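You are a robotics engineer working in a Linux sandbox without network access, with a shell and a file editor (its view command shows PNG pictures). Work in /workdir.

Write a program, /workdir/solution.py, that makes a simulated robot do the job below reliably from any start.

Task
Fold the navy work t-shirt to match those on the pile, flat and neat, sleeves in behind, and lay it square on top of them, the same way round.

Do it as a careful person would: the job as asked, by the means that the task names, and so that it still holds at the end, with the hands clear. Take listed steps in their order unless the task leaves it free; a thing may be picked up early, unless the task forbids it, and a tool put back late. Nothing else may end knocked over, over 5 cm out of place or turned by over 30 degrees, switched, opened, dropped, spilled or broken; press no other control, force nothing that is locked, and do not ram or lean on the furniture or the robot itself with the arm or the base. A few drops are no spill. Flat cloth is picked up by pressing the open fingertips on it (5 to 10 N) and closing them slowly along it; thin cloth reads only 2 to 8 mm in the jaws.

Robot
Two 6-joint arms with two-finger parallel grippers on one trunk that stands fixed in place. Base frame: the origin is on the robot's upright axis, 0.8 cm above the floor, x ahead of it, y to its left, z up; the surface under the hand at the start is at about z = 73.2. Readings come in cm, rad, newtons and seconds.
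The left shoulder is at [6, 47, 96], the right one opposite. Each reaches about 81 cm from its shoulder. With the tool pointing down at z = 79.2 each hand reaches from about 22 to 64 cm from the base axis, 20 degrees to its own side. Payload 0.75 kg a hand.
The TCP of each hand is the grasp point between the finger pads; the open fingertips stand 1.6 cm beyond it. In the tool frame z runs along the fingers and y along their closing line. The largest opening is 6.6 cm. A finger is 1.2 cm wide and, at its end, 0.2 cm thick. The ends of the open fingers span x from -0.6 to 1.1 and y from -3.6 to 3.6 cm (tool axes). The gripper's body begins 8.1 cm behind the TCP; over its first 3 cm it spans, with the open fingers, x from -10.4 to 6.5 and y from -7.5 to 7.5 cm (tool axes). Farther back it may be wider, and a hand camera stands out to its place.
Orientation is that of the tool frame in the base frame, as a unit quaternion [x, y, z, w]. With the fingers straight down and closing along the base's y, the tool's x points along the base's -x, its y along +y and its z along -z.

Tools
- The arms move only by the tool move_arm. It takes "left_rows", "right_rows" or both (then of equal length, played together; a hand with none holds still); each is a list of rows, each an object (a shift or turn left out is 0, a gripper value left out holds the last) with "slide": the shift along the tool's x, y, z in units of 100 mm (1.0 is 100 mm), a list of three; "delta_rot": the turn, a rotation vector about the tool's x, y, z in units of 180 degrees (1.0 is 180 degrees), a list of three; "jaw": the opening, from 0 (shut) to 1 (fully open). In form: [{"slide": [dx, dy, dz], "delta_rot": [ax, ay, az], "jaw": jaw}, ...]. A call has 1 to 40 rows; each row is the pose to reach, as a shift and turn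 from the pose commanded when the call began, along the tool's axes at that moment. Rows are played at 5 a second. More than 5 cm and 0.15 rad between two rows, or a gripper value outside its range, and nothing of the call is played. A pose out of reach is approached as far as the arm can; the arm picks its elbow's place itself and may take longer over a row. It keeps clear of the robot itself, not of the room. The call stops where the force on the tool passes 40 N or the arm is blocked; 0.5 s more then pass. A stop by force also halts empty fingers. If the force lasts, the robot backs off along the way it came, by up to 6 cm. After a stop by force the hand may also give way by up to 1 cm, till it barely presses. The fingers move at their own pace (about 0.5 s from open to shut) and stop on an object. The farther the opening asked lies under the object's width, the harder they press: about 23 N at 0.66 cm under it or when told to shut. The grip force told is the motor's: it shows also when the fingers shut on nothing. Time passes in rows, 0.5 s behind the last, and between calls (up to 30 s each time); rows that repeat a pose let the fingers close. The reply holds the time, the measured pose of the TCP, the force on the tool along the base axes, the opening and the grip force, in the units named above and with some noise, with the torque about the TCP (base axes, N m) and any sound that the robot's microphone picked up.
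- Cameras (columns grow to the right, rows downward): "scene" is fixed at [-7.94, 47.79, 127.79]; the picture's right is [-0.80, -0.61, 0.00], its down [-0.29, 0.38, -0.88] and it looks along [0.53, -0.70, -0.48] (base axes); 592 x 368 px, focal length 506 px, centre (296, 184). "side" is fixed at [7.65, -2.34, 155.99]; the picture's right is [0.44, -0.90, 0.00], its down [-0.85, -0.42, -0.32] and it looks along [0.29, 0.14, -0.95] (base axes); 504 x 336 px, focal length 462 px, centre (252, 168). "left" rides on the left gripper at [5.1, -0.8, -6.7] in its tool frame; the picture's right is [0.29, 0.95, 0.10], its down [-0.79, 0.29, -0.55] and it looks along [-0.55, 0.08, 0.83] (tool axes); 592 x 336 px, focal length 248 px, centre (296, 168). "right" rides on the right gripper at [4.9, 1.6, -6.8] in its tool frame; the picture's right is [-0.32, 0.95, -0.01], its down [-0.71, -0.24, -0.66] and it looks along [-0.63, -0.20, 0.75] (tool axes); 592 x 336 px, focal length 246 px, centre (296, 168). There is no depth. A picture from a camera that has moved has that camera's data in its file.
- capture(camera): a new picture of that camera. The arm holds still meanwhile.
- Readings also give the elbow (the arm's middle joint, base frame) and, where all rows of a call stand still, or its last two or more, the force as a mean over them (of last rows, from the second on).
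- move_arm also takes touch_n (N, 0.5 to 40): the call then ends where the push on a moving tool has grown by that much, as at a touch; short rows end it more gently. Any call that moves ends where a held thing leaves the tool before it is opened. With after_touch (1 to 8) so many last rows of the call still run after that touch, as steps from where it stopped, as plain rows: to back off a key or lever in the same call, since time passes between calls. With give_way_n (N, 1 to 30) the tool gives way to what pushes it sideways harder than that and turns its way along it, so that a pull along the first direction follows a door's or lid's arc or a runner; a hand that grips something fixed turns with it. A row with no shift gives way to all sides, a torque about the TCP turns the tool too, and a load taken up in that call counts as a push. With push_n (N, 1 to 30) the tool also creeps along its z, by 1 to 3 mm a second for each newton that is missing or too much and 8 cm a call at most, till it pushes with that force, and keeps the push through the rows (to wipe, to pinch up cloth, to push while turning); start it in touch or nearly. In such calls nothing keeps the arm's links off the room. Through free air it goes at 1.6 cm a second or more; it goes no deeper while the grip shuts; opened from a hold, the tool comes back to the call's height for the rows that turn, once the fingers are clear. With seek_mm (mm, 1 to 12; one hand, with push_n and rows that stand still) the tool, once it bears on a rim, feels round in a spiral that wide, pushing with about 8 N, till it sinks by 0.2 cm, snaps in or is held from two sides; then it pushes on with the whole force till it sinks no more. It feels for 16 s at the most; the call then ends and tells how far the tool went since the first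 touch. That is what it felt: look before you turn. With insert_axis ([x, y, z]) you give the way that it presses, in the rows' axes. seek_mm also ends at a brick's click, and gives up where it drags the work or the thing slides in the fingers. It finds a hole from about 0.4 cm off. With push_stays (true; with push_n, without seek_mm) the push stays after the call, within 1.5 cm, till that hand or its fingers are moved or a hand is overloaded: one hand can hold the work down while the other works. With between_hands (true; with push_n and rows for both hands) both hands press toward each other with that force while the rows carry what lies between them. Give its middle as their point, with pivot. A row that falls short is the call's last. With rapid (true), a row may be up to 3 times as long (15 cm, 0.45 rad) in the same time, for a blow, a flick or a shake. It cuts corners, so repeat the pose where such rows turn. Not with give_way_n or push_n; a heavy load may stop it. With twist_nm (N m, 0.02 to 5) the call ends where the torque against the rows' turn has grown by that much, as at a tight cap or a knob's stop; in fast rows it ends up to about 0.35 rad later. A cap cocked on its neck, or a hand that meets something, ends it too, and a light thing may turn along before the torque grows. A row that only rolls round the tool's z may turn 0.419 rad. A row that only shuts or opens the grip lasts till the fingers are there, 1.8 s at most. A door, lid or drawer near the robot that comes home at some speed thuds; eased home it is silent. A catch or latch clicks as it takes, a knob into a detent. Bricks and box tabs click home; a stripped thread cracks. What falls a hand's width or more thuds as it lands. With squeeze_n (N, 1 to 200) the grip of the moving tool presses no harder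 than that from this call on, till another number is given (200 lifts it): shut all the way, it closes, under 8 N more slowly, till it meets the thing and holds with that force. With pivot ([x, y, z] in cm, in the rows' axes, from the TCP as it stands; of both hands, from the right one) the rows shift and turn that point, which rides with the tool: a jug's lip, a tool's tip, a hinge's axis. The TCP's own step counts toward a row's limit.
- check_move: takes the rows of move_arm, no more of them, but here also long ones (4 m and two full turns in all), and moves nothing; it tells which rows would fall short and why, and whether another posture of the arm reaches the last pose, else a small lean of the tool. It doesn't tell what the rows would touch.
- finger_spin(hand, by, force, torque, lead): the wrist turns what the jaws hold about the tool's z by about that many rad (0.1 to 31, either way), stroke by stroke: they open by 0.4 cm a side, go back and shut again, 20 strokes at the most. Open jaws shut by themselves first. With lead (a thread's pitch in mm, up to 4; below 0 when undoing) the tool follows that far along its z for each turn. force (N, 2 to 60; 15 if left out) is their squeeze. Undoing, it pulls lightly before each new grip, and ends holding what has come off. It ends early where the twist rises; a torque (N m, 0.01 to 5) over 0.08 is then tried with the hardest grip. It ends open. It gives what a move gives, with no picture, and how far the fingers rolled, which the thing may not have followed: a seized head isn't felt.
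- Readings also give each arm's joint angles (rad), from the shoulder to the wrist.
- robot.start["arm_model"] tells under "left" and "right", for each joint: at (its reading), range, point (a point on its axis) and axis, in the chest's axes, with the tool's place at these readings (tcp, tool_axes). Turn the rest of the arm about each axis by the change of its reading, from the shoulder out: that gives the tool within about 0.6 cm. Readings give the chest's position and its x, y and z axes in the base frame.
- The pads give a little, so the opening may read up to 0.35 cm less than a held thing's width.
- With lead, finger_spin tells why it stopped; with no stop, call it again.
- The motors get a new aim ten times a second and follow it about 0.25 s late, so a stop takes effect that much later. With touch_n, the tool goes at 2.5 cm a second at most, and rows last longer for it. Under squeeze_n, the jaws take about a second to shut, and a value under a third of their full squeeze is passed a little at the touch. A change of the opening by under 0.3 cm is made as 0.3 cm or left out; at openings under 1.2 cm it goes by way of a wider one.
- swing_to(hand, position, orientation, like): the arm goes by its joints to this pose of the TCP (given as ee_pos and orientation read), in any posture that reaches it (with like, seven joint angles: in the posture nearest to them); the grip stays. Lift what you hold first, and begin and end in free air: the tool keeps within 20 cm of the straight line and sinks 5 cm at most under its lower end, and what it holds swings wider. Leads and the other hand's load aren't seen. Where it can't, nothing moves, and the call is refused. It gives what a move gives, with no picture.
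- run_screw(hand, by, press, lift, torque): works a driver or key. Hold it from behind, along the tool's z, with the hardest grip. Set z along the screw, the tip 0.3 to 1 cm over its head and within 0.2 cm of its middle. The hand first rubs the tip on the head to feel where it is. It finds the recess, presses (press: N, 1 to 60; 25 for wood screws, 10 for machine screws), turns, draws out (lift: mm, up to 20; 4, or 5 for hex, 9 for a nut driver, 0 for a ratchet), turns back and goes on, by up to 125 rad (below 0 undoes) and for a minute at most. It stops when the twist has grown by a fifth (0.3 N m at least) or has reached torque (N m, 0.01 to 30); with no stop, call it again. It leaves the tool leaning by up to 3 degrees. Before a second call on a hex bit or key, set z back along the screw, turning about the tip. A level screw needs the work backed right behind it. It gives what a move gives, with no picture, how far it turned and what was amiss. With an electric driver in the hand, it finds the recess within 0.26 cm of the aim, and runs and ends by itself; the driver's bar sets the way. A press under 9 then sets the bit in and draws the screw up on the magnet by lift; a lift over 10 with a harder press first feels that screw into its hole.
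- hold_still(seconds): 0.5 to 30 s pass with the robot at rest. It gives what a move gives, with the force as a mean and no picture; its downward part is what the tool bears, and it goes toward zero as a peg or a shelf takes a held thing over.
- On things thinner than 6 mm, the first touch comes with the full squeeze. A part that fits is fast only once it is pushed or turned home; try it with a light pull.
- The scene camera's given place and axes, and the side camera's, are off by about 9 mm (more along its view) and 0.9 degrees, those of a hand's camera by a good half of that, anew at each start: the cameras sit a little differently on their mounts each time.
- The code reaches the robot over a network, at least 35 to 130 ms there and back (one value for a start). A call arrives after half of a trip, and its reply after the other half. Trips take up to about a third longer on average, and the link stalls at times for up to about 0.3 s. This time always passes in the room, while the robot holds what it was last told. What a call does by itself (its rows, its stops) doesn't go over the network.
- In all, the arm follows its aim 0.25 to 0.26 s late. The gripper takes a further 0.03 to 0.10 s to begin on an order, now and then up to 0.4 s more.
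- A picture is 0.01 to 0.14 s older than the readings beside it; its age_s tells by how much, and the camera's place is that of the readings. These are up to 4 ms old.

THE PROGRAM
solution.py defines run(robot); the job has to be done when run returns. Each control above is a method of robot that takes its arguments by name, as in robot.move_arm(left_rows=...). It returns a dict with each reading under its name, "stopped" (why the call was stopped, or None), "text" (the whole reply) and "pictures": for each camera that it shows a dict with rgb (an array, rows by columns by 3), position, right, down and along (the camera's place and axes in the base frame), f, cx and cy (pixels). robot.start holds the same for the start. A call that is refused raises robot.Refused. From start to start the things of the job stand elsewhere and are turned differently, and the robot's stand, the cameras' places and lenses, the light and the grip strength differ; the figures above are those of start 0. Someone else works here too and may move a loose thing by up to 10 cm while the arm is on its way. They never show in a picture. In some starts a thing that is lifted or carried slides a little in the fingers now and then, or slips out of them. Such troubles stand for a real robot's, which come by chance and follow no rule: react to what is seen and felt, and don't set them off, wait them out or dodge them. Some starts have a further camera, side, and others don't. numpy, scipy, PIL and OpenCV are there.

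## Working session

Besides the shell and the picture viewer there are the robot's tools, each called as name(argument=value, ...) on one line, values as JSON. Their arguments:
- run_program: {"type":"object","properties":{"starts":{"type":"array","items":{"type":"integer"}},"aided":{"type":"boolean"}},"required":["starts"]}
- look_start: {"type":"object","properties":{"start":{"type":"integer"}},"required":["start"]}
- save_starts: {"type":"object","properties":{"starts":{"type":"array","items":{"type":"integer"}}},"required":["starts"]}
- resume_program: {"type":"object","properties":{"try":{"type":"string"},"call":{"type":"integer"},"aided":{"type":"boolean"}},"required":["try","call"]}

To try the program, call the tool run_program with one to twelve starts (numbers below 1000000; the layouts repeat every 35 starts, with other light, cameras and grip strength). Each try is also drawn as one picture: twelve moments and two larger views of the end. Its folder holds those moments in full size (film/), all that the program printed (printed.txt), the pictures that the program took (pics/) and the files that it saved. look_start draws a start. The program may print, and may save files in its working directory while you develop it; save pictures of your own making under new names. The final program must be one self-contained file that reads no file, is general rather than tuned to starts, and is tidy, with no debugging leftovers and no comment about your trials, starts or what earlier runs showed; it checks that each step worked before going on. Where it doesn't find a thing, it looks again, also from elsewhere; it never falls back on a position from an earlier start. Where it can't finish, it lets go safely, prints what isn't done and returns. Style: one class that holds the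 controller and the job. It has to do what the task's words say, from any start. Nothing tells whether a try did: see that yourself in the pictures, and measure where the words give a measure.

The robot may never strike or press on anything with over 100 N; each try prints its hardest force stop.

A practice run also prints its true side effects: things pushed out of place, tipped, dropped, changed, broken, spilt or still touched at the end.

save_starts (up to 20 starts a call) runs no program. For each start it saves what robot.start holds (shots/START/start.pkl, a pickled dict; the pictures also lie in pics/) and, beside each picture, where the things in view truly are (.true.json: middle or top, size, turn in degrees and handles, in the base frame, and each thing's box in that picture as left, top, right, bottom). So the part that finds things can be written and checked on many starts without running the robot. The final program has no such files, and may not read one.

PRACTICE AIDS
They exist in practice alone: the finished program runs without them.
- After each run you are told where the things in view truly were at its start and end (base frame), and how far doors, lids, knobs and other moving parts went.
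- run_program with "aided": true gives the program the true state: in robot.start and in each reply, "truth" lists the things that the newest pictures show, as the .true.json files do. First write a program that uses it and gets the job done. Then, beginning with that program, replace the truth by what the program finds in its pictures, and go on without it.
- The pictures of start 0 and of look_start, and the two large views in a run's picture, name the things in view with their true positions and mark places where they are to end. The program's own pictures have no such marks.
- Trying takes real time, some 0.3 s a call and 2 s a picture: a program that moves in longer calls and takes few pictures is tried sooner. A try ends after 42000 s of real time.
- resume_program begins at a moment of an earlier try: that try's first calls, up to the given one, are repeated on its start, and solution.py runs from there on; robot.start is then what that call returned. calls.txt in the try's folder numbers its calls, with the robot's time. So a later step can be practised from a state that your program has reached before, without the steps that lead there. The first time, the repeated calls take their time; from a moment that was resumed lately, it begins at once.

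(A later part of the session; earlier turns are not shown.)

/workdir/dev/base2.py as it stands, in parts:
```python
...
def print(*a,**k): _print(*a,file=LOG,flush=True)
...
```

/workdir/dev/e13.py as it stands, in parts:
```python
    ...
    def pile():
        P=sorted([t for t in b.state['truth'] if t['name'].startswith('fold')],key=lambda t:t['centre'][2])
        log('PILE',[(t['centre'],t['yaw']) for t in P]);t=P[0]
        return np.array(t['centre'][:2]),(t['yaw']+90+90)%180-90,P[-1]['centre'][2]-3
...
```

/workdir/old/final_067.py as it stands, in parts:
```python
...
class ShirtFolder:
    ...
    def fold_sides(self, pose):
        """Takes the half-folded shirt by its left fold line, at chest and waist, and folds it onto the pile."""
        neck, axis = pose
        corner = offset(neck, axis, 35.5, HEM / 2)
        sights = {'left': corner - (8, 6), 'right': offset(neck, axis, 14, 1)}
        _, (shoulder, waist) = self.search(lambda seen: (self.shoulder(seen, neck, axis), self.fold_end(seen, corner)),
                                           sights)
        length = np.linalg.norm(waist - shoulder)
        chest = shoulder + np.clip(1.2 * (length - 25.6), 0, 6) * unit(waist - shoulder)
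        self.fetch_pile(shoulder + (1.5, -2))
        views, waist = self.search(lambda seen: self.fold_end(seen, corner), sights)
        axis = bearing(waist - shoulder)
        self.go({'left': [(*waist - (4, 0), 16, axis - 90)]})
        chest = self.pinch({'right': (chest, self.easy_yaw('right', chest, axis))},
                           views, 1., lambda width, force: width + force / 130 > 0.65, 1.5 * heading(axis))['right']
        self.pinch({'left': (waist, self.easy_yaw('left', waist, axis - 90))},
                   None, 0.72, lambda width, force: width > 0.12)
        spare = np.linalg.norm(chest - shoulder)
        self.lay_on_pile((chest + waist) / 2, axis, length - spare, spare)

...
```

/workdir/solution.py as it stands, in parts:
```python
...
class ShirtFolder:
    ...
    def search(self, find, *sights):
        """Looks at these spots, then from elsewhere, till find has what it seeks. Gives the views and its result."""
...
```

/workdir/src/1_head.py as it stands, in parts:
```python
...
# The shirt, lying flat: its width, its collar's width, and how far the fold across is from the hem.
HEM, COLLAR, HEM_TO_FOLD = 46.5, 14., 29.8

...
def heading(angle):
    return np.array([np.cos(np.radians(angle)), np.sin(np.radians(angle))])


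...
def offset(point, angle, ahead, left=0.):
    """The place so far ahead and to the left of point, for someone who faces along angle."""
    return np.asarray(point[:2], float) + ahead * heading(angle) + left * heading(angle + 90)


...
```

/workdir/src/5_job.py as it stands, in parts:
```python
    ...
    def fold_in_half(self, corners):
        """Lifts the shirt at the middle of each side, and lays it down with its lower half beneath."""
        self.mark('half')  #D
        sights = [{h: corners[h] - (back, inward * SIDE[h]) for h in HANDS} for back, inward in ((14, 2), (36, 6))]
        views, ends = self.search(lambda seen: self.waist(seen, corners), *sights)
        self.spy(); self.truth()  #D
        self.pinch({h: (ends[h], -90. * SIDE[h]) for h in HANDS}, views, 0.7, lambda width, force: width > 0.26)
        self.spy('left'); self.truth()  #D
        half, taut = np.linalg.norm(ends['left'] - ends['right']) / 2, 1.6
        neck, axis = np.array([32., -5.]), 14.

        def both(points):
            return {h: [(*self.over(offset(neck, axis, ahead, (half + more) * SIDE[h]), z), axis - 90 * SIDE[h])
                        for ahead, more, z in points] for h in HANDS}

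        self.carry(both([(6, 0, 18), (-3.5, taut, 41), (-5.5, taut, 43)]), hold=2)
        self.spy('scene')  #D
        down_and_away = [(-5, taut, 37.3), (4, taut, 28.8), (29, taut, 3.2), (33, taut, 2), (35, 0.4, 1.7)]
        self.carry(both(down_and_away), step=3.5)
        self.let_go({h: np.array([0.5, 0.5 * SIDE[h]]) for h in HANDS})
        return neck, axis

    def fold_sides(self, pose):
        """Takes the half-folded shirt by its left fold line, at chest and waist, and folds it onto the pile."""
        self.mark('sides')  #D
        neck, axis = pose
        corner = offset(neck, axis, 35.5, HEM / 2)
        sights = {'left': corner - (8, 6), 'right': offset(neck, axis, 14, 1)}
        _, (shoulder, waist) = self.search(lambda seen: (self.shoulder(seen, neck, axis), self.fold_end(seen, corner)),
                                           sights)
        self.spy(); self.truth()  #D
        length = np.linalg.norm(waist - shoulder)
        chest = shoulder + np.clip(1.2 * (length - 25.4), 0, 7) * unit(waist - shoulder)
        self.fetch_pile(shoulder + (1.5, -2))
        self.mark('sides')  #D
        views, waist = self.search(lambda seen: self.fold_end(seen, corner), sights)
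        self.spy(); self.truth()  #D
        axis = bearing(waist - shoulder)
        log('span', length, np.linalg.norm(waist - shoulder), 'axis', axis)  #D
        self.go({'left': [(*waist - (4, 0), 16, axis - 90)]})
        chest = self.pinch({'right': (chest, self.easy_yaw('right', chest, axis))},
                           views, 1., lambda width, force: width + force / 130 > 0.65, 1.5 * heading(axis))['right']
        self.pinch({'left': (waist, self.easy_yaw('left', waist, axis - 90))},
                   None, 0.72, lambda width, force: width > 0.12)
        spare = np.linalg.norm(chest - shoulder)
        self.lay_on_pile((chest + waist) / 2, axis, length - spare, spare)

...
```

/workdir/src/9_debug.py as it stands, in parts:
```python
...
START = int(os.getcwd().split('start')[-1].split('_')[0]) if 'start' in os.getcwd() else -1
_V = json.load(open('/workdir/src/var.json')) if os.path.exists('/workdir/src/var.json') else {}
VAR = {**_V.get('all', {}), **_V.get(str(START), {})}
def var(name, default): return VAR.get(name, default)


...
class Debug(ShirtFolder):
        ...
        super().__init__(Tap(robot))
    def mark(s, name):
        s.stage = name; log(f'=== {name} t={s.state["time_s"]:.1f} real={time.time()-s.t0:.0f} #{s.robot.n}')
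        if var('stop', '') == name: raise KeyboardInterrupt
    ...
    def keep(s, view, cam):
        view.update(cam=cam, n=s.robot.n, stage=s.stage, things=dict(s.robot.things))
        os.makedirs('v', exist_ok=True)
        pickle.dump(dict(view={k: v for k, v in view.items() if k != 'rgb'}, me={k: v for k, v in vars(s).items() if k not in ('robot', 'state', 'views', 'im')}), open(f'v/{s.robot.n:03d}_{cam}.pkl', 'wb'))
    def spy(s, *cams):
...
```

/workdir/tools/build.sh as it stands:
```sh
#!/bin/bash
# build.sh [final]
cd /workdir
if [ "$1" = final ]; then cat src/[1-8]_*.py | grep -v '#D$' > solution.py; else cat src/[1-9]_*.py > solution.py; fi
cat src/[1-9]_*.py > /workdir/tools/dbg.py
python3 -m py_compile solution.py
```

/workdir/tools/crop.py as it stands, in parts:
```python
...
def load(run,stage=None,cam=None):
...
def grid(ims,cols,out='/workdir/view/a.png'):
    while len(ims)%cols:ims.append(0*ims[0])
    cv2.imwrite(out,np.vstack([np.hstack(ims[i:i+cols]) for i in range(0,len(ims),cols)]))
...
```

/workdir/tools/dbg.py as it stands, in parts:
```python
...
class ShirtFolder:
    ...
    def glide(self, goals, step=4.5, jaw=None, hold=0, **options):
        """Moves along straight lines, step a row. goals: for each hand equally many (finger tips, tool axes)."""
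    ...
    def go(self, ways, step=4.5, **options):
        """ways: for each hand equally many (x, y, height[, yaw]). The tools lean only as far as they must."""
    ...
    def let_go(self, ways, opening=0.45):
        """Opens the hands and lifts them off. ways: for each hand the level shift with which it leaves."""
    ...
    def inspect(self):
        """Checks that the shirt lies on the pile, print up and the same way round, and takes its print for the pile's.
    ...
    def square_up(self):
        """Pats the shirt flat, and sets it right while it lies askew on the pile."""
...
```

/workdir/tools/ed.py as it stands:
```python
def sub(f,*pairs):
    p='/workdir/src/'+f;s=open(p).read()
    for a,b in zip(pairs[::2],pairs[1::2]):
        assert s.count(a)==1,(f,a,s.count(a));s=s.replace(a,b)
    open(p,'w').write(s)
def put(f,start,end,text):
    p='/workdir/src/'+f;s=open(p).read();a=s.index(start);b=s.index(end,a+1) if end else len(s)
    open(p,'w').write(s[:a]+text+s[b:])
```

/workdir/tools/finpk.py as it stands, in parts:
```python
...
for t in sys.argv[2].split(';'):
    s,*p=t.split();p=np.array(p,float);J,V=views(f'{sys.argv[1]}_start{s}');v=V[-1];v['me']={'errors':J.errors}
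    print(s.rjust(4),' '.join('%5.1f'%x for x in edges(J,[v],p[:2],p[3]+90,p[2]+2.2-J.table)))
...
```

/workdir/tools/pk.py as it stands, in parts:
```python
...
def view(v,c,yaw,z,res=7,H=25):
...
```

```bash
cd /workdir; cat > tools/len.py <<'E'
import numpy as np,glob,re,json,sys
np.set_printoptions(precision=2,suppress=True,linewidth=190)
R=[];N='run start h2f dL dR wL wR lowL lowR upper L L2 necklen rightlen leftlen top shR'.split()
T={}
for f in glob.glob('/tmp/t_0*.txt'):
    for l in open(f):
        w=l.split();T[w[0],w[1]]=np.array(w[2:],float)
def g(l,k): return np.array(json.loads(re.search(' '+k+r'=(\S+)',l)[1]))
for (r,s),t in sorted(T.items()):
    log=open(f'/workdir/runs/{r}_start{s}/log.txt').read()
    try:
        h2f=float(re.search(r'HEM_TO_FOLD = .*, (\S+)',open(f'/workdir/runs/{r}_start{s}/solution.py').read())[1])
        H=log.split('=== half')[-1].split('=== sides')[0];S=log.split('=== half')[-1].split('=== sides')[1]
        a=[l for l in H.split('\n') if l.startswith('truth c')][0];b=[l for l in S.split('\n') if l.startswith('truth c')][0]
        mv=[l for l in H.split('PINCH')[0].split('\n') if '| l' in l and '| r' in l][-2]
        P=[np.array(x.split(),float)[:2] for x in re.findall(r'\| . \[([^\]]*)\]',mv)]
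        oc=g(a,'own_corners');d=[np.linalg.norm(oc[1,:2]-P[0]),np.linalg.norm(oc[0,:2]-P[1])]
        w=[float(x) for x in re.findall(r'w=(\S+)/',[l for l in H.split('\n') if '| l' in l and '| r' in l][-2])]
        c=g(b,'corners')[:,:2];c=c[np.argsort(-c@[.97,.24])[:2]];c=c[np.argsort(-c[:,1])];o=g(b,'own_corners')[:,:2];n=g(b,'neck')[:2]
        u=(c[0]-c[1])/np.linalg.norm(c[0]-c[1]);v=np.array([u[1],-u[0]])
        L=[float(x) for x in re.findall(r'^span (\S+) (\S+)',log,re.M)[-1]]
        R.append((int(r),int(s),h2f,*d,*w,(c[0]-o[1])@v,(c[0]-o[0])@v,(c[0]-n)@v,*L,t[8]-(t[2]+t[4])/2,t[6]-t[4],t[0]-t[2],t[12],t[8]-t[6]))
    except Exception as e: print(r,s,e)
R=np.array(R);R=R[R[:,12]>31]
print(len(R));
for i,n in enumerate(N[2:],2): print('%9s %.2f %.2f'%(n,R[:,i].mean(),R[:,i].std()),np.corrcoef(R[:,2:].T)[i-2])
E
python3 tools/len.py
```

```text
69
      h2f 30.46 0.30 [ 1.    0.19  0.4  -0.    0.05  0.19  0.39 -0.15 -0.19 -0.27 -0.15 -0.02 -0.05 -0.17 -0.18]
       dL 30.40 1.02 [ 0.19  1.    0.52 -0.09 -0.05  0.31  0.46 -0.34 -0.31 -0.34 -0.3  -0.21 -0.25  0.01 -0.15]
       dR 29.70 0.98 [ 0.4   0.52  1.   -0.03  0.12  0.17  0.31 -0.1  -0.15 -0.18  0.01 -0.01  0.04 -0.08 -0.11]
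       wL 0.35 0.04 [-0.   -0.09 -0.03  1.    0.12  0.03 -0.    0.28  0.23  0.22 -0.01 -0.05  0.02  0.16  0.07]
       wR 0.34 0.03 [ 0.05 -0.05  0.12  0.12  1.    0.17 -0.    0.09  0.13  0.1   0.17  0.1   0.11 -0.13  0.06]
     lowL 26.00 1.61 [ 0.19  0.31  0.17  0.03  0.17  1.    0.44 -0.18 -0.31 -0.35 -0.31 -0.26 -0.29 -0.24 -0.01]
     lowR 26.59 2.07 [ 0.39  0.46  0.31 -0.   -0.    0.44  1.   -0.28 -0.36 -0.44 -0.43 -0.45 -0.35 -0.08  0.02]
    upper 34.46 0.83 [-0.15 -0.34 -0.1   0.28  0.09 -0.18 -0.28  1.    0.82  0.81  0.61  0.34  0.44 -0.07  0.33]
        L 27.84 1.11 [-0.19 -0.31 -0.15  0.23  0.13 -0.31 -0.36  0.82  1.    0.98  0.57  0.41  0.36 -0.01  0.24]
       L2 28.32 1.11 [-0.27 -0.34 -0.18  0.22  0.1  -0.35 -0.44  0.81  0.98  1.    0.59  0.43  0.38  0.02  0.24]
  necklen 34.53 0.84 [-0.15 -0.3   0.01 -0.01  0.17 -0.31 -0.43  0.61  0.57  0.59  1.    0.66  0.63 -0.22  0.19]
 rightlen 31.98 1.04 [-0.02 -0.21 -0.01 -0.05  0.1  -0.26 -0.45  0.34  0.41  0.43  0.66  1.    0.31 -0.26 -0.4 ]
  leftlen 33.65 1.04 [-0.05 -0.25  0.04  0.02  0.11 -0.29 -0.35  0.44  0.36  0.38  0.63  0.31  1.   -0.2   0.02]
      top 4.78 0.37 [-0.17  0.01 -0.08  0.16 -0.13 -0.24 -0.08 -0.07 -0.01  0.02 -0.22 -0.26 -0.2   1.    0.18]
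      shR 2.22 1.01 [-0.18 -0.15 -0.11  0.07  0.06 -0.01  0.02  0.33  0.24  0.24  0.19 -0.4   0.02  0.18  1.  ]
```

```bash
cd /workdir; cat tools/mont.py; cat tools/crop.py | head -20; cat tools/pk.py | tail -12; cat tools/res_tail.py
```

```text
import cv2,numpy as np,sys
def mont(ims,cols,scale=1.0,labels=None):
    ims=[cv2.imread(i) if isinstance(i,str) else i for i in ims]
    h=max(i.shape[0] for i in ims);w=max(i.shape[1] for i in ims)
    rows=(len(ims)+cols-1)//cols
    H=int(h*scale);W=int(w*scale)
    out=np.zeros((rows*H,cols*W,3),np.uint8)
    for k,i in enumerate(ims):
        if i.ndim==2: i=cv2.cvtColor(i,cv2.COLOR_GRAY2BGR)
        j=cv2.resize(i,(int(i.shape[1]*scale),int(i.shape[0]*scale)),interpolation=cv2.INTER_AREA if scale<1 else cv2.INTER_CUBIC)
        if labels: cv2.putText(j,str(labels[k]),(3,14),0,0.5,(0,255,255),1)
        out[k//cols*H:k//cols*H+j.shape[0],k%cols*W:k%cols*W+j.shape[1]]=j
    return out
if __name__=='__main__':
    o,cols,sc=sys.argv[1],int(sys.argv[2]),float(sys.argv[3])
    fs=sys.argv[4:]
    cv2.imwrite(o,mont(fs,cols,sc,['/'.join(f.split('/')[-3:]).replace('pics/','')[:-4] for f in fs]))
# crop.py x0 x1 y0 y1 z res cols  RUN:STAGE:CAM[:index] ...   top view of single calibrated views -> view/a.png
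import sys,glob,pickle,cv2,numpy as np
sys.path.insert(0,'/workdir/tools')
from scipy.spatial.transform import Rotation
def load(run,stage=None,cam=None):
    out=[];pics={}
    for f in sorted(glob.glob(f'/workdir/runs/{run}/pics/*.png')):
        if not f.split('/')[-1].startswith('000'):pics.setdefault(f[:-4].split('_')[-1],[]).append(f)
    cnt={}
    for f in sorted(glob.glob(f'/workdir/runs/{run}/v/*.pkl')):
        d=pickle.load(open(f,'rb'));v=d['view'];c=v['cam'];i=cnt.get(c,0);cnt[c]=i+1
        if (stage in(None,v['stage'])) and (cam is None or c in cam):
            v['file']=pics[c][i];v['rgb']=cv2.imread(pics[c][i])[...,::-1].copy();v['me']=m=d['me'];out.append(v)
            if 'fold' not in v['things'] and m['pile'] and m['height']: v['things']['fold']=dict(centre=[*m['pile'][0],m['table']+3.0],yaw=m['pile'][1]-90)
    return out
def top(v,x0,x1,y0,y1,z,res):
    me=v['me'];ch=v['levers']@me['errors'];ax=Rotation.from_rotvec(ch[:3]).apply([v['right'],v['down'],v['along']])
    K=np.array([[v['f'],0,v['cx']],[0,v['f'],v['cy']],[0,0,1]])
    P=np.c_[[0,-1/res,0],[-1/res,0,0],np.r_[x1,y1,me['table']+z]-v['position']-ch[3:]]
    im=cv2.warpPerspective(v['rgb'],K@ax@P,(int((y1-y0)*res),int((x1-x0)*res)),flags=cv2.INTER_CUBIC|cv2.WARP_INVERSE_MAP)
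    im=cv2.warpPerspective(v['rgb'],K@ax@P,(2*H*res,2*H*res),flags=cv2.INTER_CUBIC|cv2.WARP_INVERSE_MAP)
    im=np.uint8(np.clip(im[...,::-1]*(330/np.percentile(v['rgb'].reshape(-1,3),90,axis=0)[::-1]),0,255)).copy()
    cv2.rectangle(im,(int((H-14.3)*res),int((H-18.6)*res)),(int((H+14.3)*res),int((H+18.6)*res)),(0,0,255),1)
    return im
if __name__=='__main__':
    ims=[]
    for s in sys.argv[2:]:
        r,st,c,*i=s.split(':');V=load(r.replace('_','_start',1),st,[c])
        if not V:continue
        v=V[int(i[0]) if i else -1];p=v['things']['fold']
        im=view(v,np.array(p['centre']),p['yaw']+90,p['centre'][2]+2.2);cv2.putText(im,r+' '+c,(2,12),0,0.45,(0,0,255),1);ims.append(im)
    grid(ims,int(sys.argv[1]))

def resumed(robot, run, n):
    import glob
    job = Debug(robot)
    f = [f for f in sorted(glob.glob(f'/workdir/runs/{run}/v/*.pkl')) if int(f.split('/')[-1][:3]) <= n][-1]
    me = pickle.load(open(f, 'rb'))['me']
    for k in ('errors', 'table', 'edge', 'size', 'print', 'height', 'home', 'pile'): setattr(job, k, me[k])
    job.aim = {h: job.amend(h, job.sent[h], 1) for h in HANDS}; job.yaw = {'left': 0., 'right': 30.}
    for h in HANDS: job.swing(h, (34, 30 * SIDE[h], job.table + 30), attitude(0.), 0.)
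    return job

def tell(job):
    job.mark('check'); job.look({'right': offset(*job.pile, -2)}, 44)
    t, p = job.robot.things['navy'], job.robot.things['fold']; P = p['centre'][:2], p['yaw'] + 90
    c = local(np.array(t['corners'])[:, :2], *P); c = c[np.argsort(bearing(c.T) % 360)]
    print(*np.round(c, 1).ravel(), 'neck', *local(t['neck'][:2], *P).round(1), 'hem', *local(np.array(t['own_corners'])[:2, :2], *P).round(1).ravel(), 'top %.1f' % (t['top_z'] - p['centre'][2]), 'pile', *P[0], P[1])
```

```bash
cd /workdir; cat > tools/rel.py <<'E'
# rel.py RUN starts: right shoulder in the side camera before the release and at the check
import sys,cv2,numpy as np
sys.path.insert(0,'/workdir/tools')
from crop import load,grid
from pk import view
ims=[]
for s in sys.argv[2:]:
  for st in ('sides','check'):
    V=load(f'{sys.argv[1]}_start{s}',st,['side'])
    if not V: continue
    v=V[-1];p=v['things']['fold'];im=view(v,np.array(p['centre']),p['yaw']+90,p['centre'][2]+2.2,7,23)
    cv2.putText(im,s+' '+st,(2,12),0,0.45,(0,0,255),1);ims.append(im)
grid(ims,4)
E
python3 tools/rel.py 069 445 440 436 441 442 438
```

```text
(no output)
```

View /workdir/view/a.png

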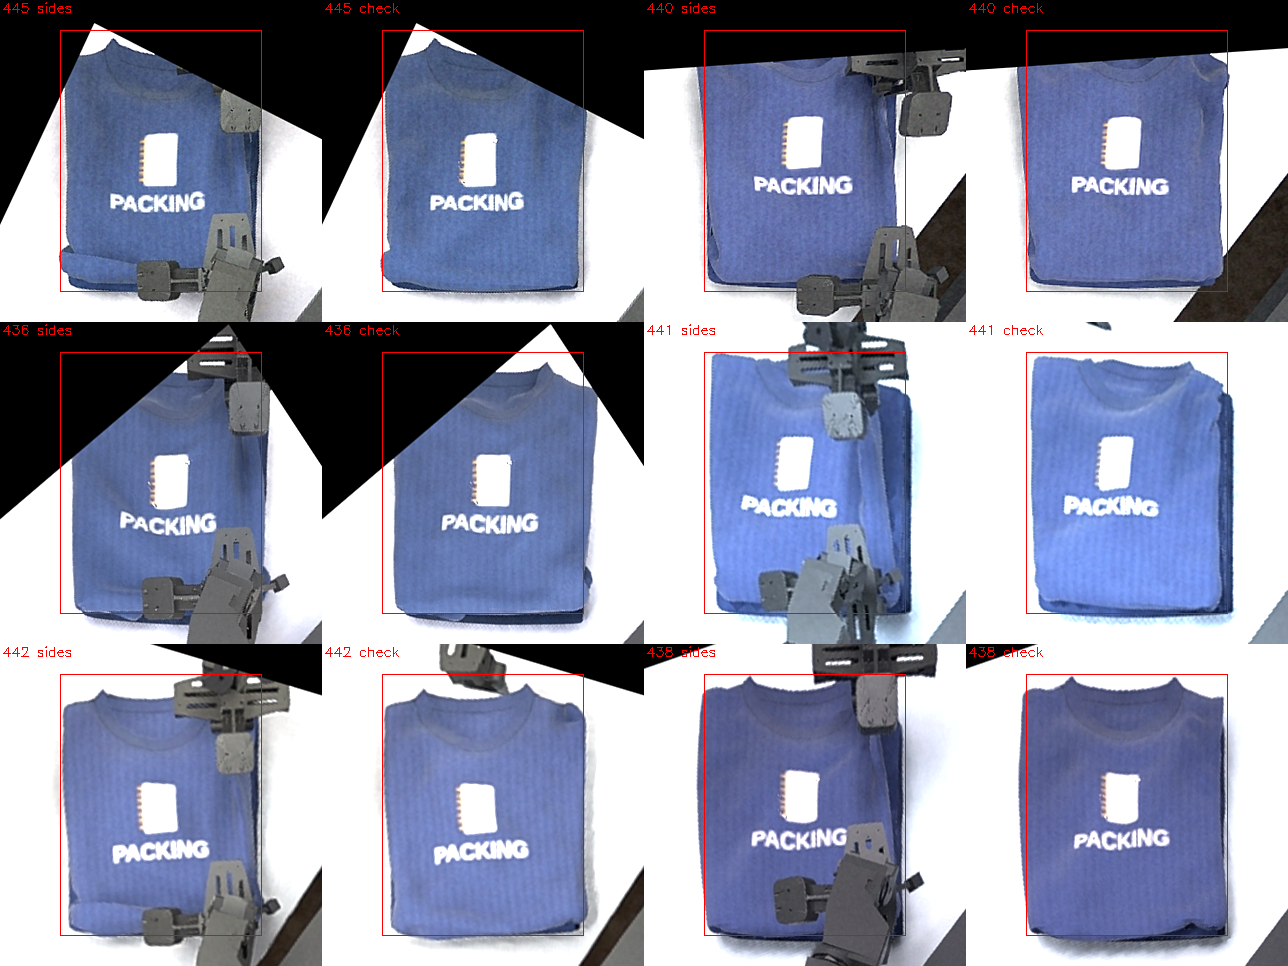

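```bash
cd /workdir; rm -rf old/src_070; cp -r src old/src_070
python3 - <<'E'
import sys,json; sys.path.insert(0,'tools')
from ed import *
sub('1_head.py','46.5, 14., 29.8','46.5, 14., 29.4')
sub('9_debug.py','''    def mark(s, name):''','''    def square_up(s):
        super().square_up()
        k = var('sh', '')
        s.mark('shoulder'); H = s.height; P = lambda a, l: offset(*s.pile, a, l)
        if k in 'AB':
            a, l, yaw = (14, -12.3, s.pile[1] + 90) if k == 'A' else (13.2, -12.3, s.pile[1])
            s.go({'right': [(*P(a, l), H + 10, yaw), (*P(a, l), H + 0.7)]}, jaw=0.7)
            s.glide({'right': [s.aim['right']] * 2}, jaw=0, squeeze_n=18)
            s.go({'right': [(*P(a, l), H + 3.5), (*P(a + 3, l), H + 3.5), (*P(a + 3, l), H + 2.5)]}, step=2.5)
            s.let_go({'right': 0.5 * heading(s.pile[1])})
        else:
            s.go({'right': [(*P(7, -9), H + 10, s.pile[1]), (*P(7, -9), H + 2), (*P(18, -9), H + 1.3), (*P(19, -9), H + 10)]}, jaw=0.8, step=2.5)
        s.go({'right': [(*P(12, -11), H + z, s.pile[1] + 90) for z in (10, 1.2, 1.1, 10)]}, jaw=1)
        mark = s.mark; s.mark = lambda n: mark('check2'); s.inspect(); del s.mark
        raise KeyboardInterrupt
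    def mark(s, name):''',"if k not in ('robot', 'state', 'views', 'im')","if k not in ('robot', 'state', 'views', 'im', 'mark')")
S=[445,440,436,441,449,452,458,443,421,419,442,435]
json.dump({str(s):{'sh':'ABC'[i%3]} for i,s in enumerate(S)},open('src/var.json','w'))
E
tools/build.sh; cat src/var.json
```

```text
{"445": {"sh": "A"}, "440": {"sh": "B"}, "436": {"sh": "C"}, "441": {"sh": "A"}, "449": {"sh": "B"}, "452": {"sh": "C"}, "458": {"sh": "A"}, "443": {"sh": "B"}, "421": {"sh": "C"}, "419": {"sh": "A"}, "442": {"sh": "B"}, "435": {"sh": "C"}}
```

run_program(starts=[445,440,436,441,449,452,458,443,421,419,442,435], aided=true)

```text
start 445: the program ran to its end; ended at 251 s after 164 calls; force stops 0; side effects: work pile was pushed out of place; picture: runs/072_start445/film.png
truly, at the start (base frame, cm): navy work t-shirt middle [41.9, 9.7, 75.2], its own corners (two of the hem, then the upper outer ends) [[30.7, -6.5, 73.7], [25.1, 22.6, 73.9], [46.0, 33.6, 73.9], [46.5, -8.8, 75.9]], the middle of its top edge [54.6, 14.9, 74.3], 31% lying open
truly, at the end (base frame, cm): navy work t-shirt middle [49.6, -23.3, 78.5], its own corners (two of the hem, then the upper outer ends) [[56.6, -28.8, 77.8], [54.6, -36.6, 77.8], [56.8, -28.6, 78.8], [50.9, -30.4, 77.5]], the middle of its top edge [60.5, -36.9, 77.8], 30% lying open; folded work t-shirt middle [50.6, -23.2, 76.4], turned -137.0 degrees; folded work t-shirt middle [49.5, -23.4, 74.4], turned -138.0 degrees

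start 440: the program ran to its end; ended at 233 s after 156 calls; force stops 0; side effects: work pile was pushed out of place; picture: runs/072_start440/film.png
truly, at the start (base frame, cm): navy work t-shirt middle [48.2, 4.4, 74.8], its own corners (two of the hem, then the upper outer ends) [[35.4, -10.5, 73.3], [32.9, 19.0, 73.5], [54.8, 27.7, 73.5], [50.9, -14.5, 75.5]], the middle of its top edge [61.3, 8.2, 73.9], 32% lying open
truly, at the end (base frame, cm): navy work t-shirt middle [45.0, -22.8, 78.1], its own corners (two of the hem, then the upper outer ends) [[49.8, -26.1, 77.7], [48.1, -34.4, 78.6], [52.5, -29.4, 77.8], [46.0, -30.6, 77.1]], the middle of its top edge [56.8, -38.9, 75.8], 31% lying open; folded work t-shirt middle [45.8, -23.0, 76.0], turned -143.0 degrees; folded work t-shirt middle [45.3, -24.2, 74.0], turned -142.0 degrees

start 436: the program ran to its end; ended at 222 s after 155 calls; force stops 0; side effects: work pile was pushed out of place; picture: runs/072_start436/film.png
truly, at the start (base frame, cm): navy work t-shirt middle [41.8, 6.7, 76.7], its own corners (two of the hem, then the upper outer ends) [[31.0, -9.8, 75.1], [24.8, 19.2, 75.4], [45.4, 30.7, 75.4], [46.9, -11.7, 77.4]], the middle of its top edge [54.3, 12.2, 75.8], 32% lying open; folded work t-shirt middle [40.6, -34.7, 77.9], turned -85.0 degrees; folded work t-shirt middle [41.1, -34.8, 75.8], turned -87.0 degrees
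truly, at the end (base frame, cm): navy work t-shirt middle [46.9, -21.6, 80.1], its own corners (two of the hem, then the upper outer ends) [[52.7, -26.9, 80.0], [51.9, -32.6, 80.0], [55.1, -24.5, 80.6], [47.7, -28.9, 79.1]], the middle of its top edge [60.1, -34.7, 79.0], 29% lying open; folded work t-shirt middle [48.1, -21.1, 77.9], turned -139.0 degrees; folded work t-shirt middle [46.9, -21.5, 75.8], turned -140.0 degrees

start 441: the program ran to its end; ended at 245 s after 156 calls; force stops 0; side effects: work pile was pushed out of place; picture: runs/072_start441/film.png
truly, at the start (base frame, cm): navy work t-shirt middle [36.2, -8.9, 75.2], its own corners (two of the hem, then the upper outer ends) [[23.5, -23.9, 73.6], [20.9, 5.7, 73.9], [42.7, 14.5, 73.9], [39.0, -27.8, 75.9]], the middle of its top edge [49.3, -5.0, 74.3], 32% lying open; folded work t-shirt middle [50.0, -52.6, 76.4], turned -96.0 degrees
truly, at the end (base frame, cm): navy work t-shirt middle [45.0, -22.4, 78.5], its own corners (two of the hem, then the upper outer ends) [[52.6, -28.4, 78.2], [48.9, -33.9, 78.9], [51.7, -28.6, 78.7], [47.0, -31.1, 77.8]], the middle of its top edge [54.9, -37.6, 77.5], 30% lying open; folded work t-shirt middle [45.4, -23.2, 76.4], turned -145.0 degrees; folded work t-shirt middle [44.5, -24.7, 74.4], turned -144.0 degrees; punch comb middle [49.0, 58.1, 77.0], turned -91.0 degrees

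start 449: the program ran to its end; ended at 229 s after 167 calls; force stops 0; side effects: work pile was pushed out of place; picture: runs/072_start449/film.png
truly, at the start (base frame, cm): navy work t-shirt middle [42.0, 5.8, 76.3], its own corners (two of the hem, then the upper outer ends) [[30.6, -10.2, 74.7], [25.5, 19.1, 75.0], [46.6, 29.7, 75.0], [46.4, -12.7, 77.0]], the middle of its top edge [54.8, 10.8, 75.4], 32% lying open; folded work t-shirt middle [46.9, -39.2, 77.5], turned -83.0 degrees; folded work t-shirt middle [47.3, -39.6, 75.4], turned -85.0 degrees
truly, at the end (base frame, cm): navy work t-shirt middle [49.0, -23.6, 79.5], its own corners (two of the hem, then the upper outer ends) [[55.0, -29.2, 79.5], [52.1, -36.8, 79.0], [57.1, -29.7, 79.7], [52.1, -29.9, 78.6]], the middle of its top edge [62.0, -37.3, 78.6], 30% lying open; folded work t-shirt middle [51.2, -23.1, 77.5], turned -137.0 degrees; folded work t-shirt middle [50.3, -23.4, 75.4], turned -139.0 degrees

start 452: the program ran to its end; ended at 229 s after 155 calls; force stops 0; side effects: work pile was pushed out of place; picture: runs/072_start452/film.png
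truly, at the start (base frame, cm): navy work t-shirt middle [40.2, -5.1, 75.4], its own corners (two of the hem, then the upper outer ends) [[26.6, -19.3, 73.9], [25.7, 10.3, 74.1], [48.1, 17.8, 74.1], [41.9, -24.1, 76.1]], the middle of its top edge [53.5, -2.0, 74.5], 32% lying open; folded work t-shirt middle [56.4, -49.3, 76.6], turned -75.0 degrees; folded work t-shirt middle [56.9, -49.5, 74.6], turned -77.0 degrees
truly, at the end (base frame, cm): navy work t-shirt middle [44.6, -23.3, 78.9], its own corners (two of the hem, then the upper outer ends) [[51.3, -28.6, 78.2], [48.3, -31.9, 79.1], [49.9, -27.4, 79.2], [42.5, -31.7, 77.7]], the middle of its top edge [57.0, -37.2, 76.4], 27% lying open; folded work t-shirt middle [45.2, -21.7, 76.6], turned -145.0 degrees; folded work t-shirt middle [44.5, -23.1, 74.6], turned -144.0 degrees; punch comb middle [49.0, 60.4, 77.3], turned -88.0 degrees

start 458: the program ran to its end; ended at 241 s after 174 calls; force stops 0; side effects: work pile was pushed out of place; picture: runs/072_start458/film.png
truly, at the start (base frame, cm): navy work t-shirt middle [35.2, 6.4, 75.7], its own corners (two of the hem, then the upper outer ends) [[22.8, -8.9, 74.1], [19.6, 20.6, 74.4], [41.2, 29.9, 74.4], [38.4, -12.5, 76.4]], the middle of its top edge [48.3, 10.5, 74.8], 32% lying open
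truly, at the end (base frame, cm): navy work t-shirt middle [47.2, -20.9, 79.0], its own corners (two of the hem, then the upper outer ends) [[55.9, -26.8, 78.4], [51.8, -31.6, 78.7], [55.0, -24.7, 79.0], [47.7, -28.6, 78.0]], the middle of its top edge [57.9, -35.6, 78.1], 29% lying open; folded work t-shirt middle [47.9, -20.2, 76.9], turned -142.0 degrees; folded work t-shirt middle [47.3, -21.6, 74.9], turned -143.0 degrees

start 443: the program ran to its end; ended at 236 s after 157 calls; force stops 0; side effects: work pile was pushed out of place; picture: runs/072_start443/film.png
truly, at the start (base frame, cm): navy work t-shirt middle [44.5, -7.0, 75.6], its own corners (two of the hem, then the upper outer ends) [[29.7, -19.9, 74.0], [31.4, 9.7, 74.3], [54.3, 15.2, 74.3], [44.5, -26.0, 76.3]], the middle of its top edge [58.1, -5.0, 74.7], 32% lying open; folded work t-shirt middle [46.6, -46.5, 76.8], turned -108.0 degrees; folded work t-shirt middle [46.7, -47.2, 74.7], turned -111.0 degrees
truly, at the end (base frame, cm): navy work t-shirt middle [46.3, -18.7, 78.9], its own corners (two of the hem, then the upper outer ends) [[50.5, -24.3, 78.3], [49.3, -25.9, 79.6], [54.6, -22.4, 78.8], [45.6, -28.0, 77.8]], the middle of its top edge [55.3, -35.2, 77.9], 31% lying open; folded work t-shirt middle [46.4, -21.3, 76.8], turned -145.0 degrees; folded work t-shirt middle [45.8, -22.5, 74.7], turned -146.0 degrees

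start 421: the program ran to its end; ended at 343 s after 226 calls; force stops 0; side effects: none; picture: runs/072_start421/film.png
truly, at the start (base frame, cm): navy work t-shirt middle [46.6, 5.2, 74.8], its own corners (two of the hem, then the upper outer ends) [[31.0, -6.8, 73.2], [34.7, 22.6, 73.5], [57.9, 26.7, 73.5], [45.4, -13.8, 75.5]], the middle of its top edge [60.3, 6.3, 73.9], 32% lying open
truly, at the end (base frame, cm): navy work t-shirt middle [58.1, -39.4, 78.3], its own corners (two of the hem, then the upper outer ends) [[63.9, -32.6, 77.5], [65.2, -43.7, 78.6], [67.7, -38.5, 77.1], [63.4, -39.8, 77.1]], the middle of its top edge [75.2, -39.0, 76.9], 29% lying open; folded work t-shirt middle [56.8, -38.4, 76.0], turned -82.0 degrees; folded work t-shirt middle [57.1, -38.7, 74.0], turned -84.0 degrees
The shirt is not neatly folded on the pile: it does not lie on the pile as the others do.

start 419: the program ran to its end; ended at 229 s after 167 calls; force stops 0; side effects: work pile was pushed out of place; picture: runs/072_start419/film.png
truly, at the start (base frame, cm): navy work t-shirt middle [43.3, 19.7, 75.6], its own corners (two of the hem, then the upper outer ends) [[28.3, 7.0, 74.1], [30.5, 36.6, 74.4], [53.5, 41.7, 74.4], [43.0, 0.7, 76.4]], the middle of its top edge [56.9, 21.5, 74.8], 31% lying open
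truly, at the end (base frame, cm): navy work t-shirt middle [44.0, -19.8, 79.0], its own corners (two of the hem, then the upper outer ends) [[50.0, -27.8, 78.4], [48.0, -30.7, 78.4], [52.2, -23.2, 79.2], [44.6, -30.0, 77.9]], the middle of its top edge [55.0, -34.7, 78.0], 29% lying open; folded work t-shirt middle [44.9, -21.8, 76.9], turned -143.0 degrees; folded work t-shirt middle [44.1, -23.1, 74.8], turned -143.0 degrees

start 442: the program ran to its end; ended at 232 s after 151 calls; force stops 0; side effects: work pile was pushed out of place; picture: runs/072_start442/film.png
truly, at the start (base frame, cm): navy work t-shirt middle [41.8, 15.9, 74.9], its own corners (two of the hem, then the upper outer ends) [[32.9, -1.6, 73.3], [23.5, 26.5, 73.6], [42.7, 40.2, 73.6], [48.9, -1.8, 75.6]], the middle of its top edge [53.7, 22.8, 74.0], 32% lying open; folded work t-shirt middle [47.2, -30.8, 76.1], turned -94.0 degrees; folded work t-shirt middle [47.6, -32.0, 74.1], turned -96.0 degrees
truly, at the end (base frame, cm): navy work t-shirt middle [42.9, -21.3, 78.4], its own corners (two of the hem, then the upper outer ends) [[44.4, -26.0, 78.1], [46.6, -30.8, 78.4], [51.2, -25.5, 77.9], [42.9, -30.5, 77.2]], the middle of its top edge [55.4, -37.4, 77.3], 30% lying open; folded work t-shirt middle [44.7, -22.2, 76.1], turned -143.0 degrees; folded work t-shirt middle [44.1, -23.6, 74.1], turned -142.0 degrees

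start 435: the program ran to its end; ended at 222 s after 152 calls; force stops 0; side effects: work pile was pushed out of place; picture: runs/072_start435/film.png
truly, at the start (base frame, cm): navy work t-shirt middle [44.0, 1.8, 76.1], its own corners (two of the hem, then the upper outer ends) [[30.9, -12.8, 74.6], [29.1, 16.8, 74.8], [51.2, 25.0, 74.8], [46.3, -17.1, 76.8]], the middle of its top edge [57.3, 5.4, 75.2], 32% lying open; folded work t-shirt middle [52.2, -41.1, 77.3], turned -93.0 degrees; folded work t-shirt middle [52.7, -42.3, 75.3], turned -95.0 degrees
truly, at the end (base frame, cm): navy work t-shirt middle [45.6, -22.8, 79.6], its own corners (two of the hem, then the upper outer ends) [[52.8, -28.9, 79.3], [49.9, -34.1, 78.5], [50.4, -26.5, 80.3], [47.3, -31.8, 78.4]], the middle of its top edge [56.4, -36.9, 78.5], 29% lying open; folded work t-shirt middle [46.6, -22.5, 77.3], turned -145.0 degrees; folded work t-shirt middle [45.7, -23.9, 75.3], turned -144.0 degrees
```

```bash
cd /workdir; cp old/final_070.py solution.py; cat > tools/ba.py <<'E'
# ba.py RUN: true corners after each inspect
import sys,re,glob,json,numpy as np
for f in sorted(glob.glob(f'/workdir/runs/{sys.argv[1]}_start*/log.txt'),key=lambda f:open(f).readline()):
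    t=open(f).read();L=re.findall(r'^inspect.*\n(truth c.*)',t,re.M)
    print('#',f.split('start')[1][:-8],t.split('\n')[0][4:],'L %.1f'%float(re.findall(r'^span (\S+)',t,re.M)[-1]),re.findall(r'^PINCH sides.*\((.*)\)',t,re.M),re.findall(r'^TUG.*',t,re.M))
    for l in L[-2:]:
        g=lambda k:np.array(json.loads(re.search(' '+k+r'=(\S+)',l)[1]))
        m=re.search(r'pile (\[.*\]) (\S+) low',l);p=np.array(json.loads(m[1]));a=np.radians(float(m[2]));M=np.array([[np.cos(a),-np.sin(a)],[np.sin(a),np.cos(a)]])
        loc=lambda q:(q[...,:2]-p[:2])@M
        c=loc(g('corners'));c=c[np.argsort(np.arctan2(c[:,1],c[:,0])%(2*np.pi))]
        print(' '.join('%5.1f'%x for x in np.r_[c.ravel(),loc(g('neck')),g('top_z')-p[2]]))
E
python3 tools/ba.py 072; python3 - <<'E'
import sys,cv2,numpy as np
sys.path.insert(0,'/workdir/tools')
from crop import load,grid
from pk import view
ims=[]
for s in '445 441 458 419 440 449 443 442 436 452 435 421'.split():
  for st in ('check','check2'):
    V=load(f'072_start{s}',st,['right'])
    if not V: continue
    v=V[-2];p=v['things']['fold'];im=view(v,np.array(p['centre']),p['yaw']+90,p['centre'][2]+2.2,5,23)
    cv2.putText(im,s+' '+st,(2,12),0,0.45,(0,0,255),1);ims.append(im)
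grid(ims,6)
E
```

```text
# 458 {'sh': 'A'} L 28.7 ['0.7, 17.5', '0.38, 23.3'] []
 17.0  14.0 -16.4  13.2 -15.8 -13.9  16.0 -13.8  17.6  -0.5   5.0
 17.3  13.1 -15.9  12.0 -13.8 -15.4  17.9 -14.9  18.3  -1.6   5.0
# 441 {'sh': 'A'} L 30.5 ['0.59, 22.8', '0.42, 26.9'] []
 16.3  15.7 -19.2  11.6 -18.1 -13.2  12.9 -13.7  14.9  -0.2   5.0
 16.4  15.5 -18.9  11.2 -16.5 -14.1  16.6 -13.7  17.2  -0.5   4.5
# 445 {'sh': 'A'} L 28.3 ['0.52, 32.8', '0.44, 32.7'] ['TUG 11.6 1.7']
 15.9  13.1 -17.7  12.3 -18.3 -12.9  14.2 -16.7  16.5  -1.2   4.7
 16.0  13.2 -18.3  11.0 -16.3 -14.2  16.3 -16.1  16.8  -2.1   5.1
# 419 {'sh': 'A'} L 30.0 ['0.6, 20.1', '0.34, 22.8'] []
 16.6  13.9 -19.3  12.1 -18.4 -13.2  13.8 -11.9  16.4   0.3   4.4
 16.6  13.9 -19.3  12.1 -18.4 -13.2  14.2 -11.8  16.4   0.3   4.4
# 442 {'sh': 'B'} L 28.3 ['0.43, 31.9', '0.33, 32.0'] []
 16.5  12.3 -19.8  10.5 -17.8 -13.5  16.2 -13.4  17.6   0.6   4.8
 16.3  12.5 -17.9  10.2 -15.9 -15.2  18.8 -14.6  18.6  -0.6   5.6
# 440 {'sh': 'B'} L 29.5 ['0.57, 16.3', '0.34, 27.0'] []
 16.1  14.8 -19.5  12.4 -17.6 -13.1  15.6 -12.7  19.0   0.1   4.3
 16.7  13.6 -19.2  11.4 -16.1 -14.8  19.2 -13.5  19.3  -0.8   4.8
# 443 {'sh': 'B'} L 30.8 ['0.47, 33.1', '0.32, 33.3'] []
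 17.0  14.8 -18.7  15.9 -19.4 -12.0  14.7 -11.3  15.8   0.1   4.1
 17.2  14.2 -18.6  15.3 -18.4 -12.7  18.1 -11.2  16.5  -0.7   4.8
# 449 {'sh': 'B'} L 27.7 ['0.69, 16.9', '0.57, 18.5'] []
 16.7  12.5 -19.0  12.9 -17.9 -14.4  13.9 -16.4  16.8  -0.6   4.1
 16.7  10.9 -18.7  11.5 -16.3 -15.9  17.0 -15.3  17.8  -1.8   4.6
# 421 {'sh': 'C'} L 30.8 ['0.41, 22.0', '0.43, 21.7', '0.72, 16.6', '0.43, 22.3'] ['TUG 12.2 1.7']
 15.0  15.3 -19.2  12.7 -18.7 -12.8  13.8 -10.8  12.9  -2.3   6.4
 16.9  14.1 -18.0  13.8 -19.0 -11.4  11.8 -12.7  13.4  -2.7   6.0
# 436 {'sh': 'C'} L 27.9 ['0.59, 25.6', '0.36, 27.0'] []
 16.2  12.7 -20.4  10.3 -17.6 -13.8  14.0 -15.3  16.8  -0.5   4.5
 16.3  13.1 -18.4   8.7 -12.8 -16.1  18.2 -13.2  18.1   0.1   5.6
# 435 {'sh': 'C'} L 26.8 ['0.6, 18.5', '0.65, 16.6'] []
 16.4  13.8 -17.3  11.7 -17.1 -14.4  14.6 -13.9  17.0  -0.7   4.8
 16.3  13.9 -16.6  10.6 -14.0 -16.1  18.5 -11.7  17.4  -0.2   5.9
# 452 {'sh': 'C'} L 28.5 ['0.51, 32.8', '0.42, 32.4'] []
 17.5  13.4 -17.8  11.5 -17.7 -14.3  15.0 -13.2  17.8  -0.2   4.9
 17.4  14.2 -16.9   8.6 -12.1 -16.2  19.8 -10.3  19.5   0.8   6.3
```

View /workdir/view/a.png

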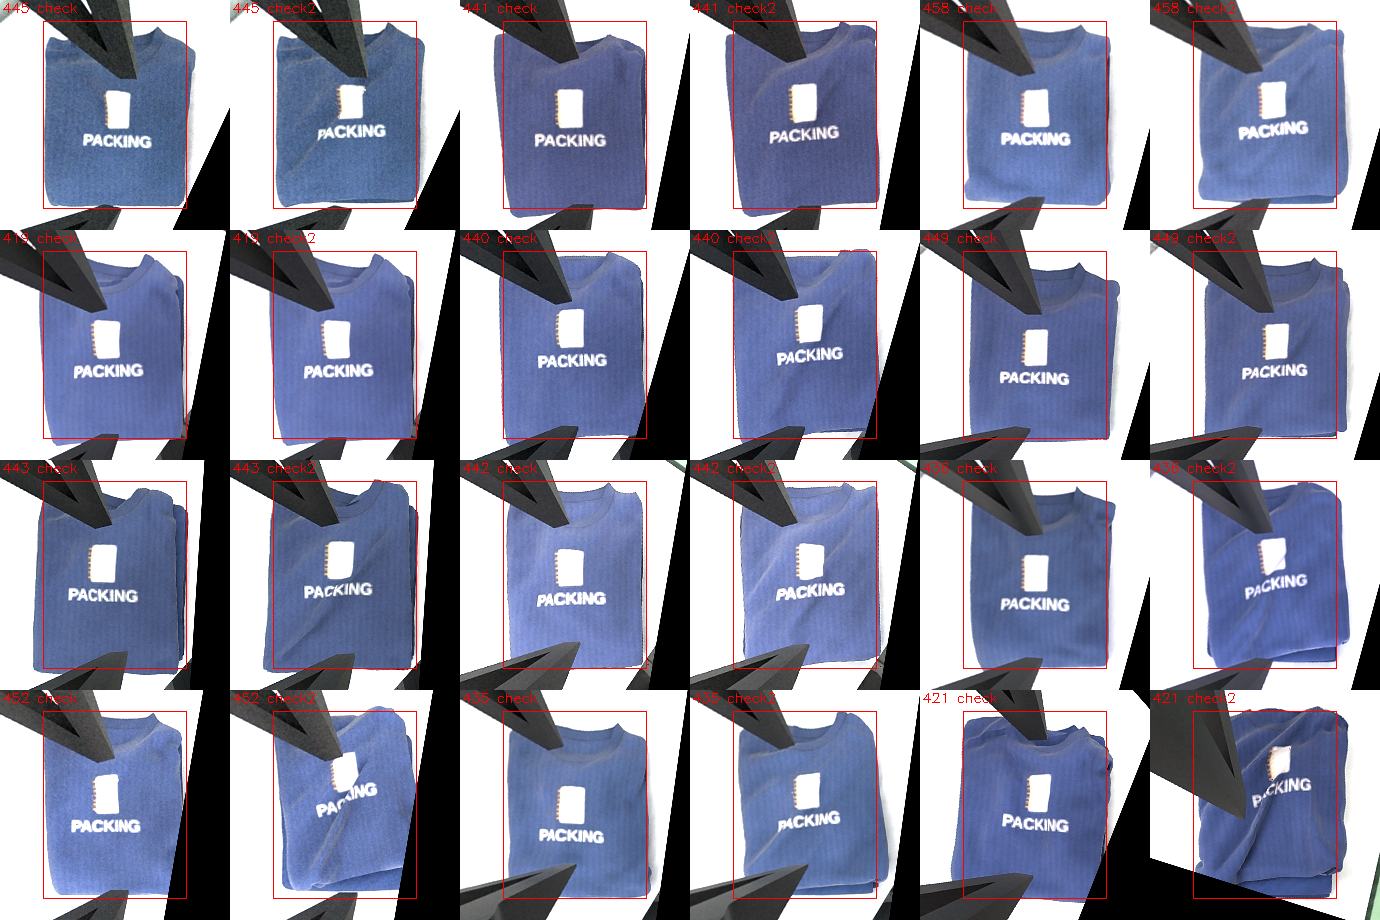

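```bash
cd /workdir; cp old/src_070/* src/; echo '{}' > src/var.json
python3 - <<'E'
import sys; sys.path.insert(0,'tools')
from ed import *
sub('1_head.py','46.5, 14., 29.8','46.5, 14., 30.3')
sub('5_job.py','np.clip(1.2 * (length - 25.4), 0, 7)','np.clip(1.2 * (length - 25.6), 0, 6)',
 '[(6, 0, 18), (-3.5, taut, 41), (-5.5, taut, 43)]','[(6, 0, 18), (-3, taut, 40.5), (-5, taut, 42.5)]',
 '[(-5, taut, 37.3), (4, taut, 28.8),','[(-4.7, taut, 36.8), (4.3, taut, 28.3),')
E
tools/build.sh final; awk 'length>120' solution.py; diff solution.py old/final_067.py; cp solution.py old/final_073.py; rm -rf old/src_073; cp -r src old/src_073
```

```text
37c37
< HEM, COLLAR, HEM_TO_FOLD = 46.5, 14., 30.3
---
> HEM, COLLAR, HEM_TO_FOLD = 46.5, 14., 30.6
892,893c892,893
<         self.carry(both([(6, 0, 18), (-3, taut, 40.5), (-5, taut, 42.5)]), hold=2)
<         down_and_away = [(-4.7, taut, 36.8), (4.3, taut, 28.3), (29, taut, 3.2), (33, taut, 2), (35, 0.4, 1.7)]
---
>         self.carry(both([(6, 0, 18), (-3, taut, 40), (-5, taut, 42)]), hold=2)
>         down_and_away = [(-4.5, taut, 36.5), (4.5, taut, 28), (29, taut, 3.2), (33, taut, 2), (35, 0.4, 1.7)]
922,923c922
<         On their way they lead a little toward the collar, since the hanging cloth trails toward the hem,
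<         the more so the more of it the left hand has gathered.
---
>         On their way they lead a little toward the collar, since the hanging cloth trails toward the hem.
928d926
<         lead = min(lead + np.clip(6 * (self.grip('left')[0] - 0.38), -1, 1), 2.2)
```

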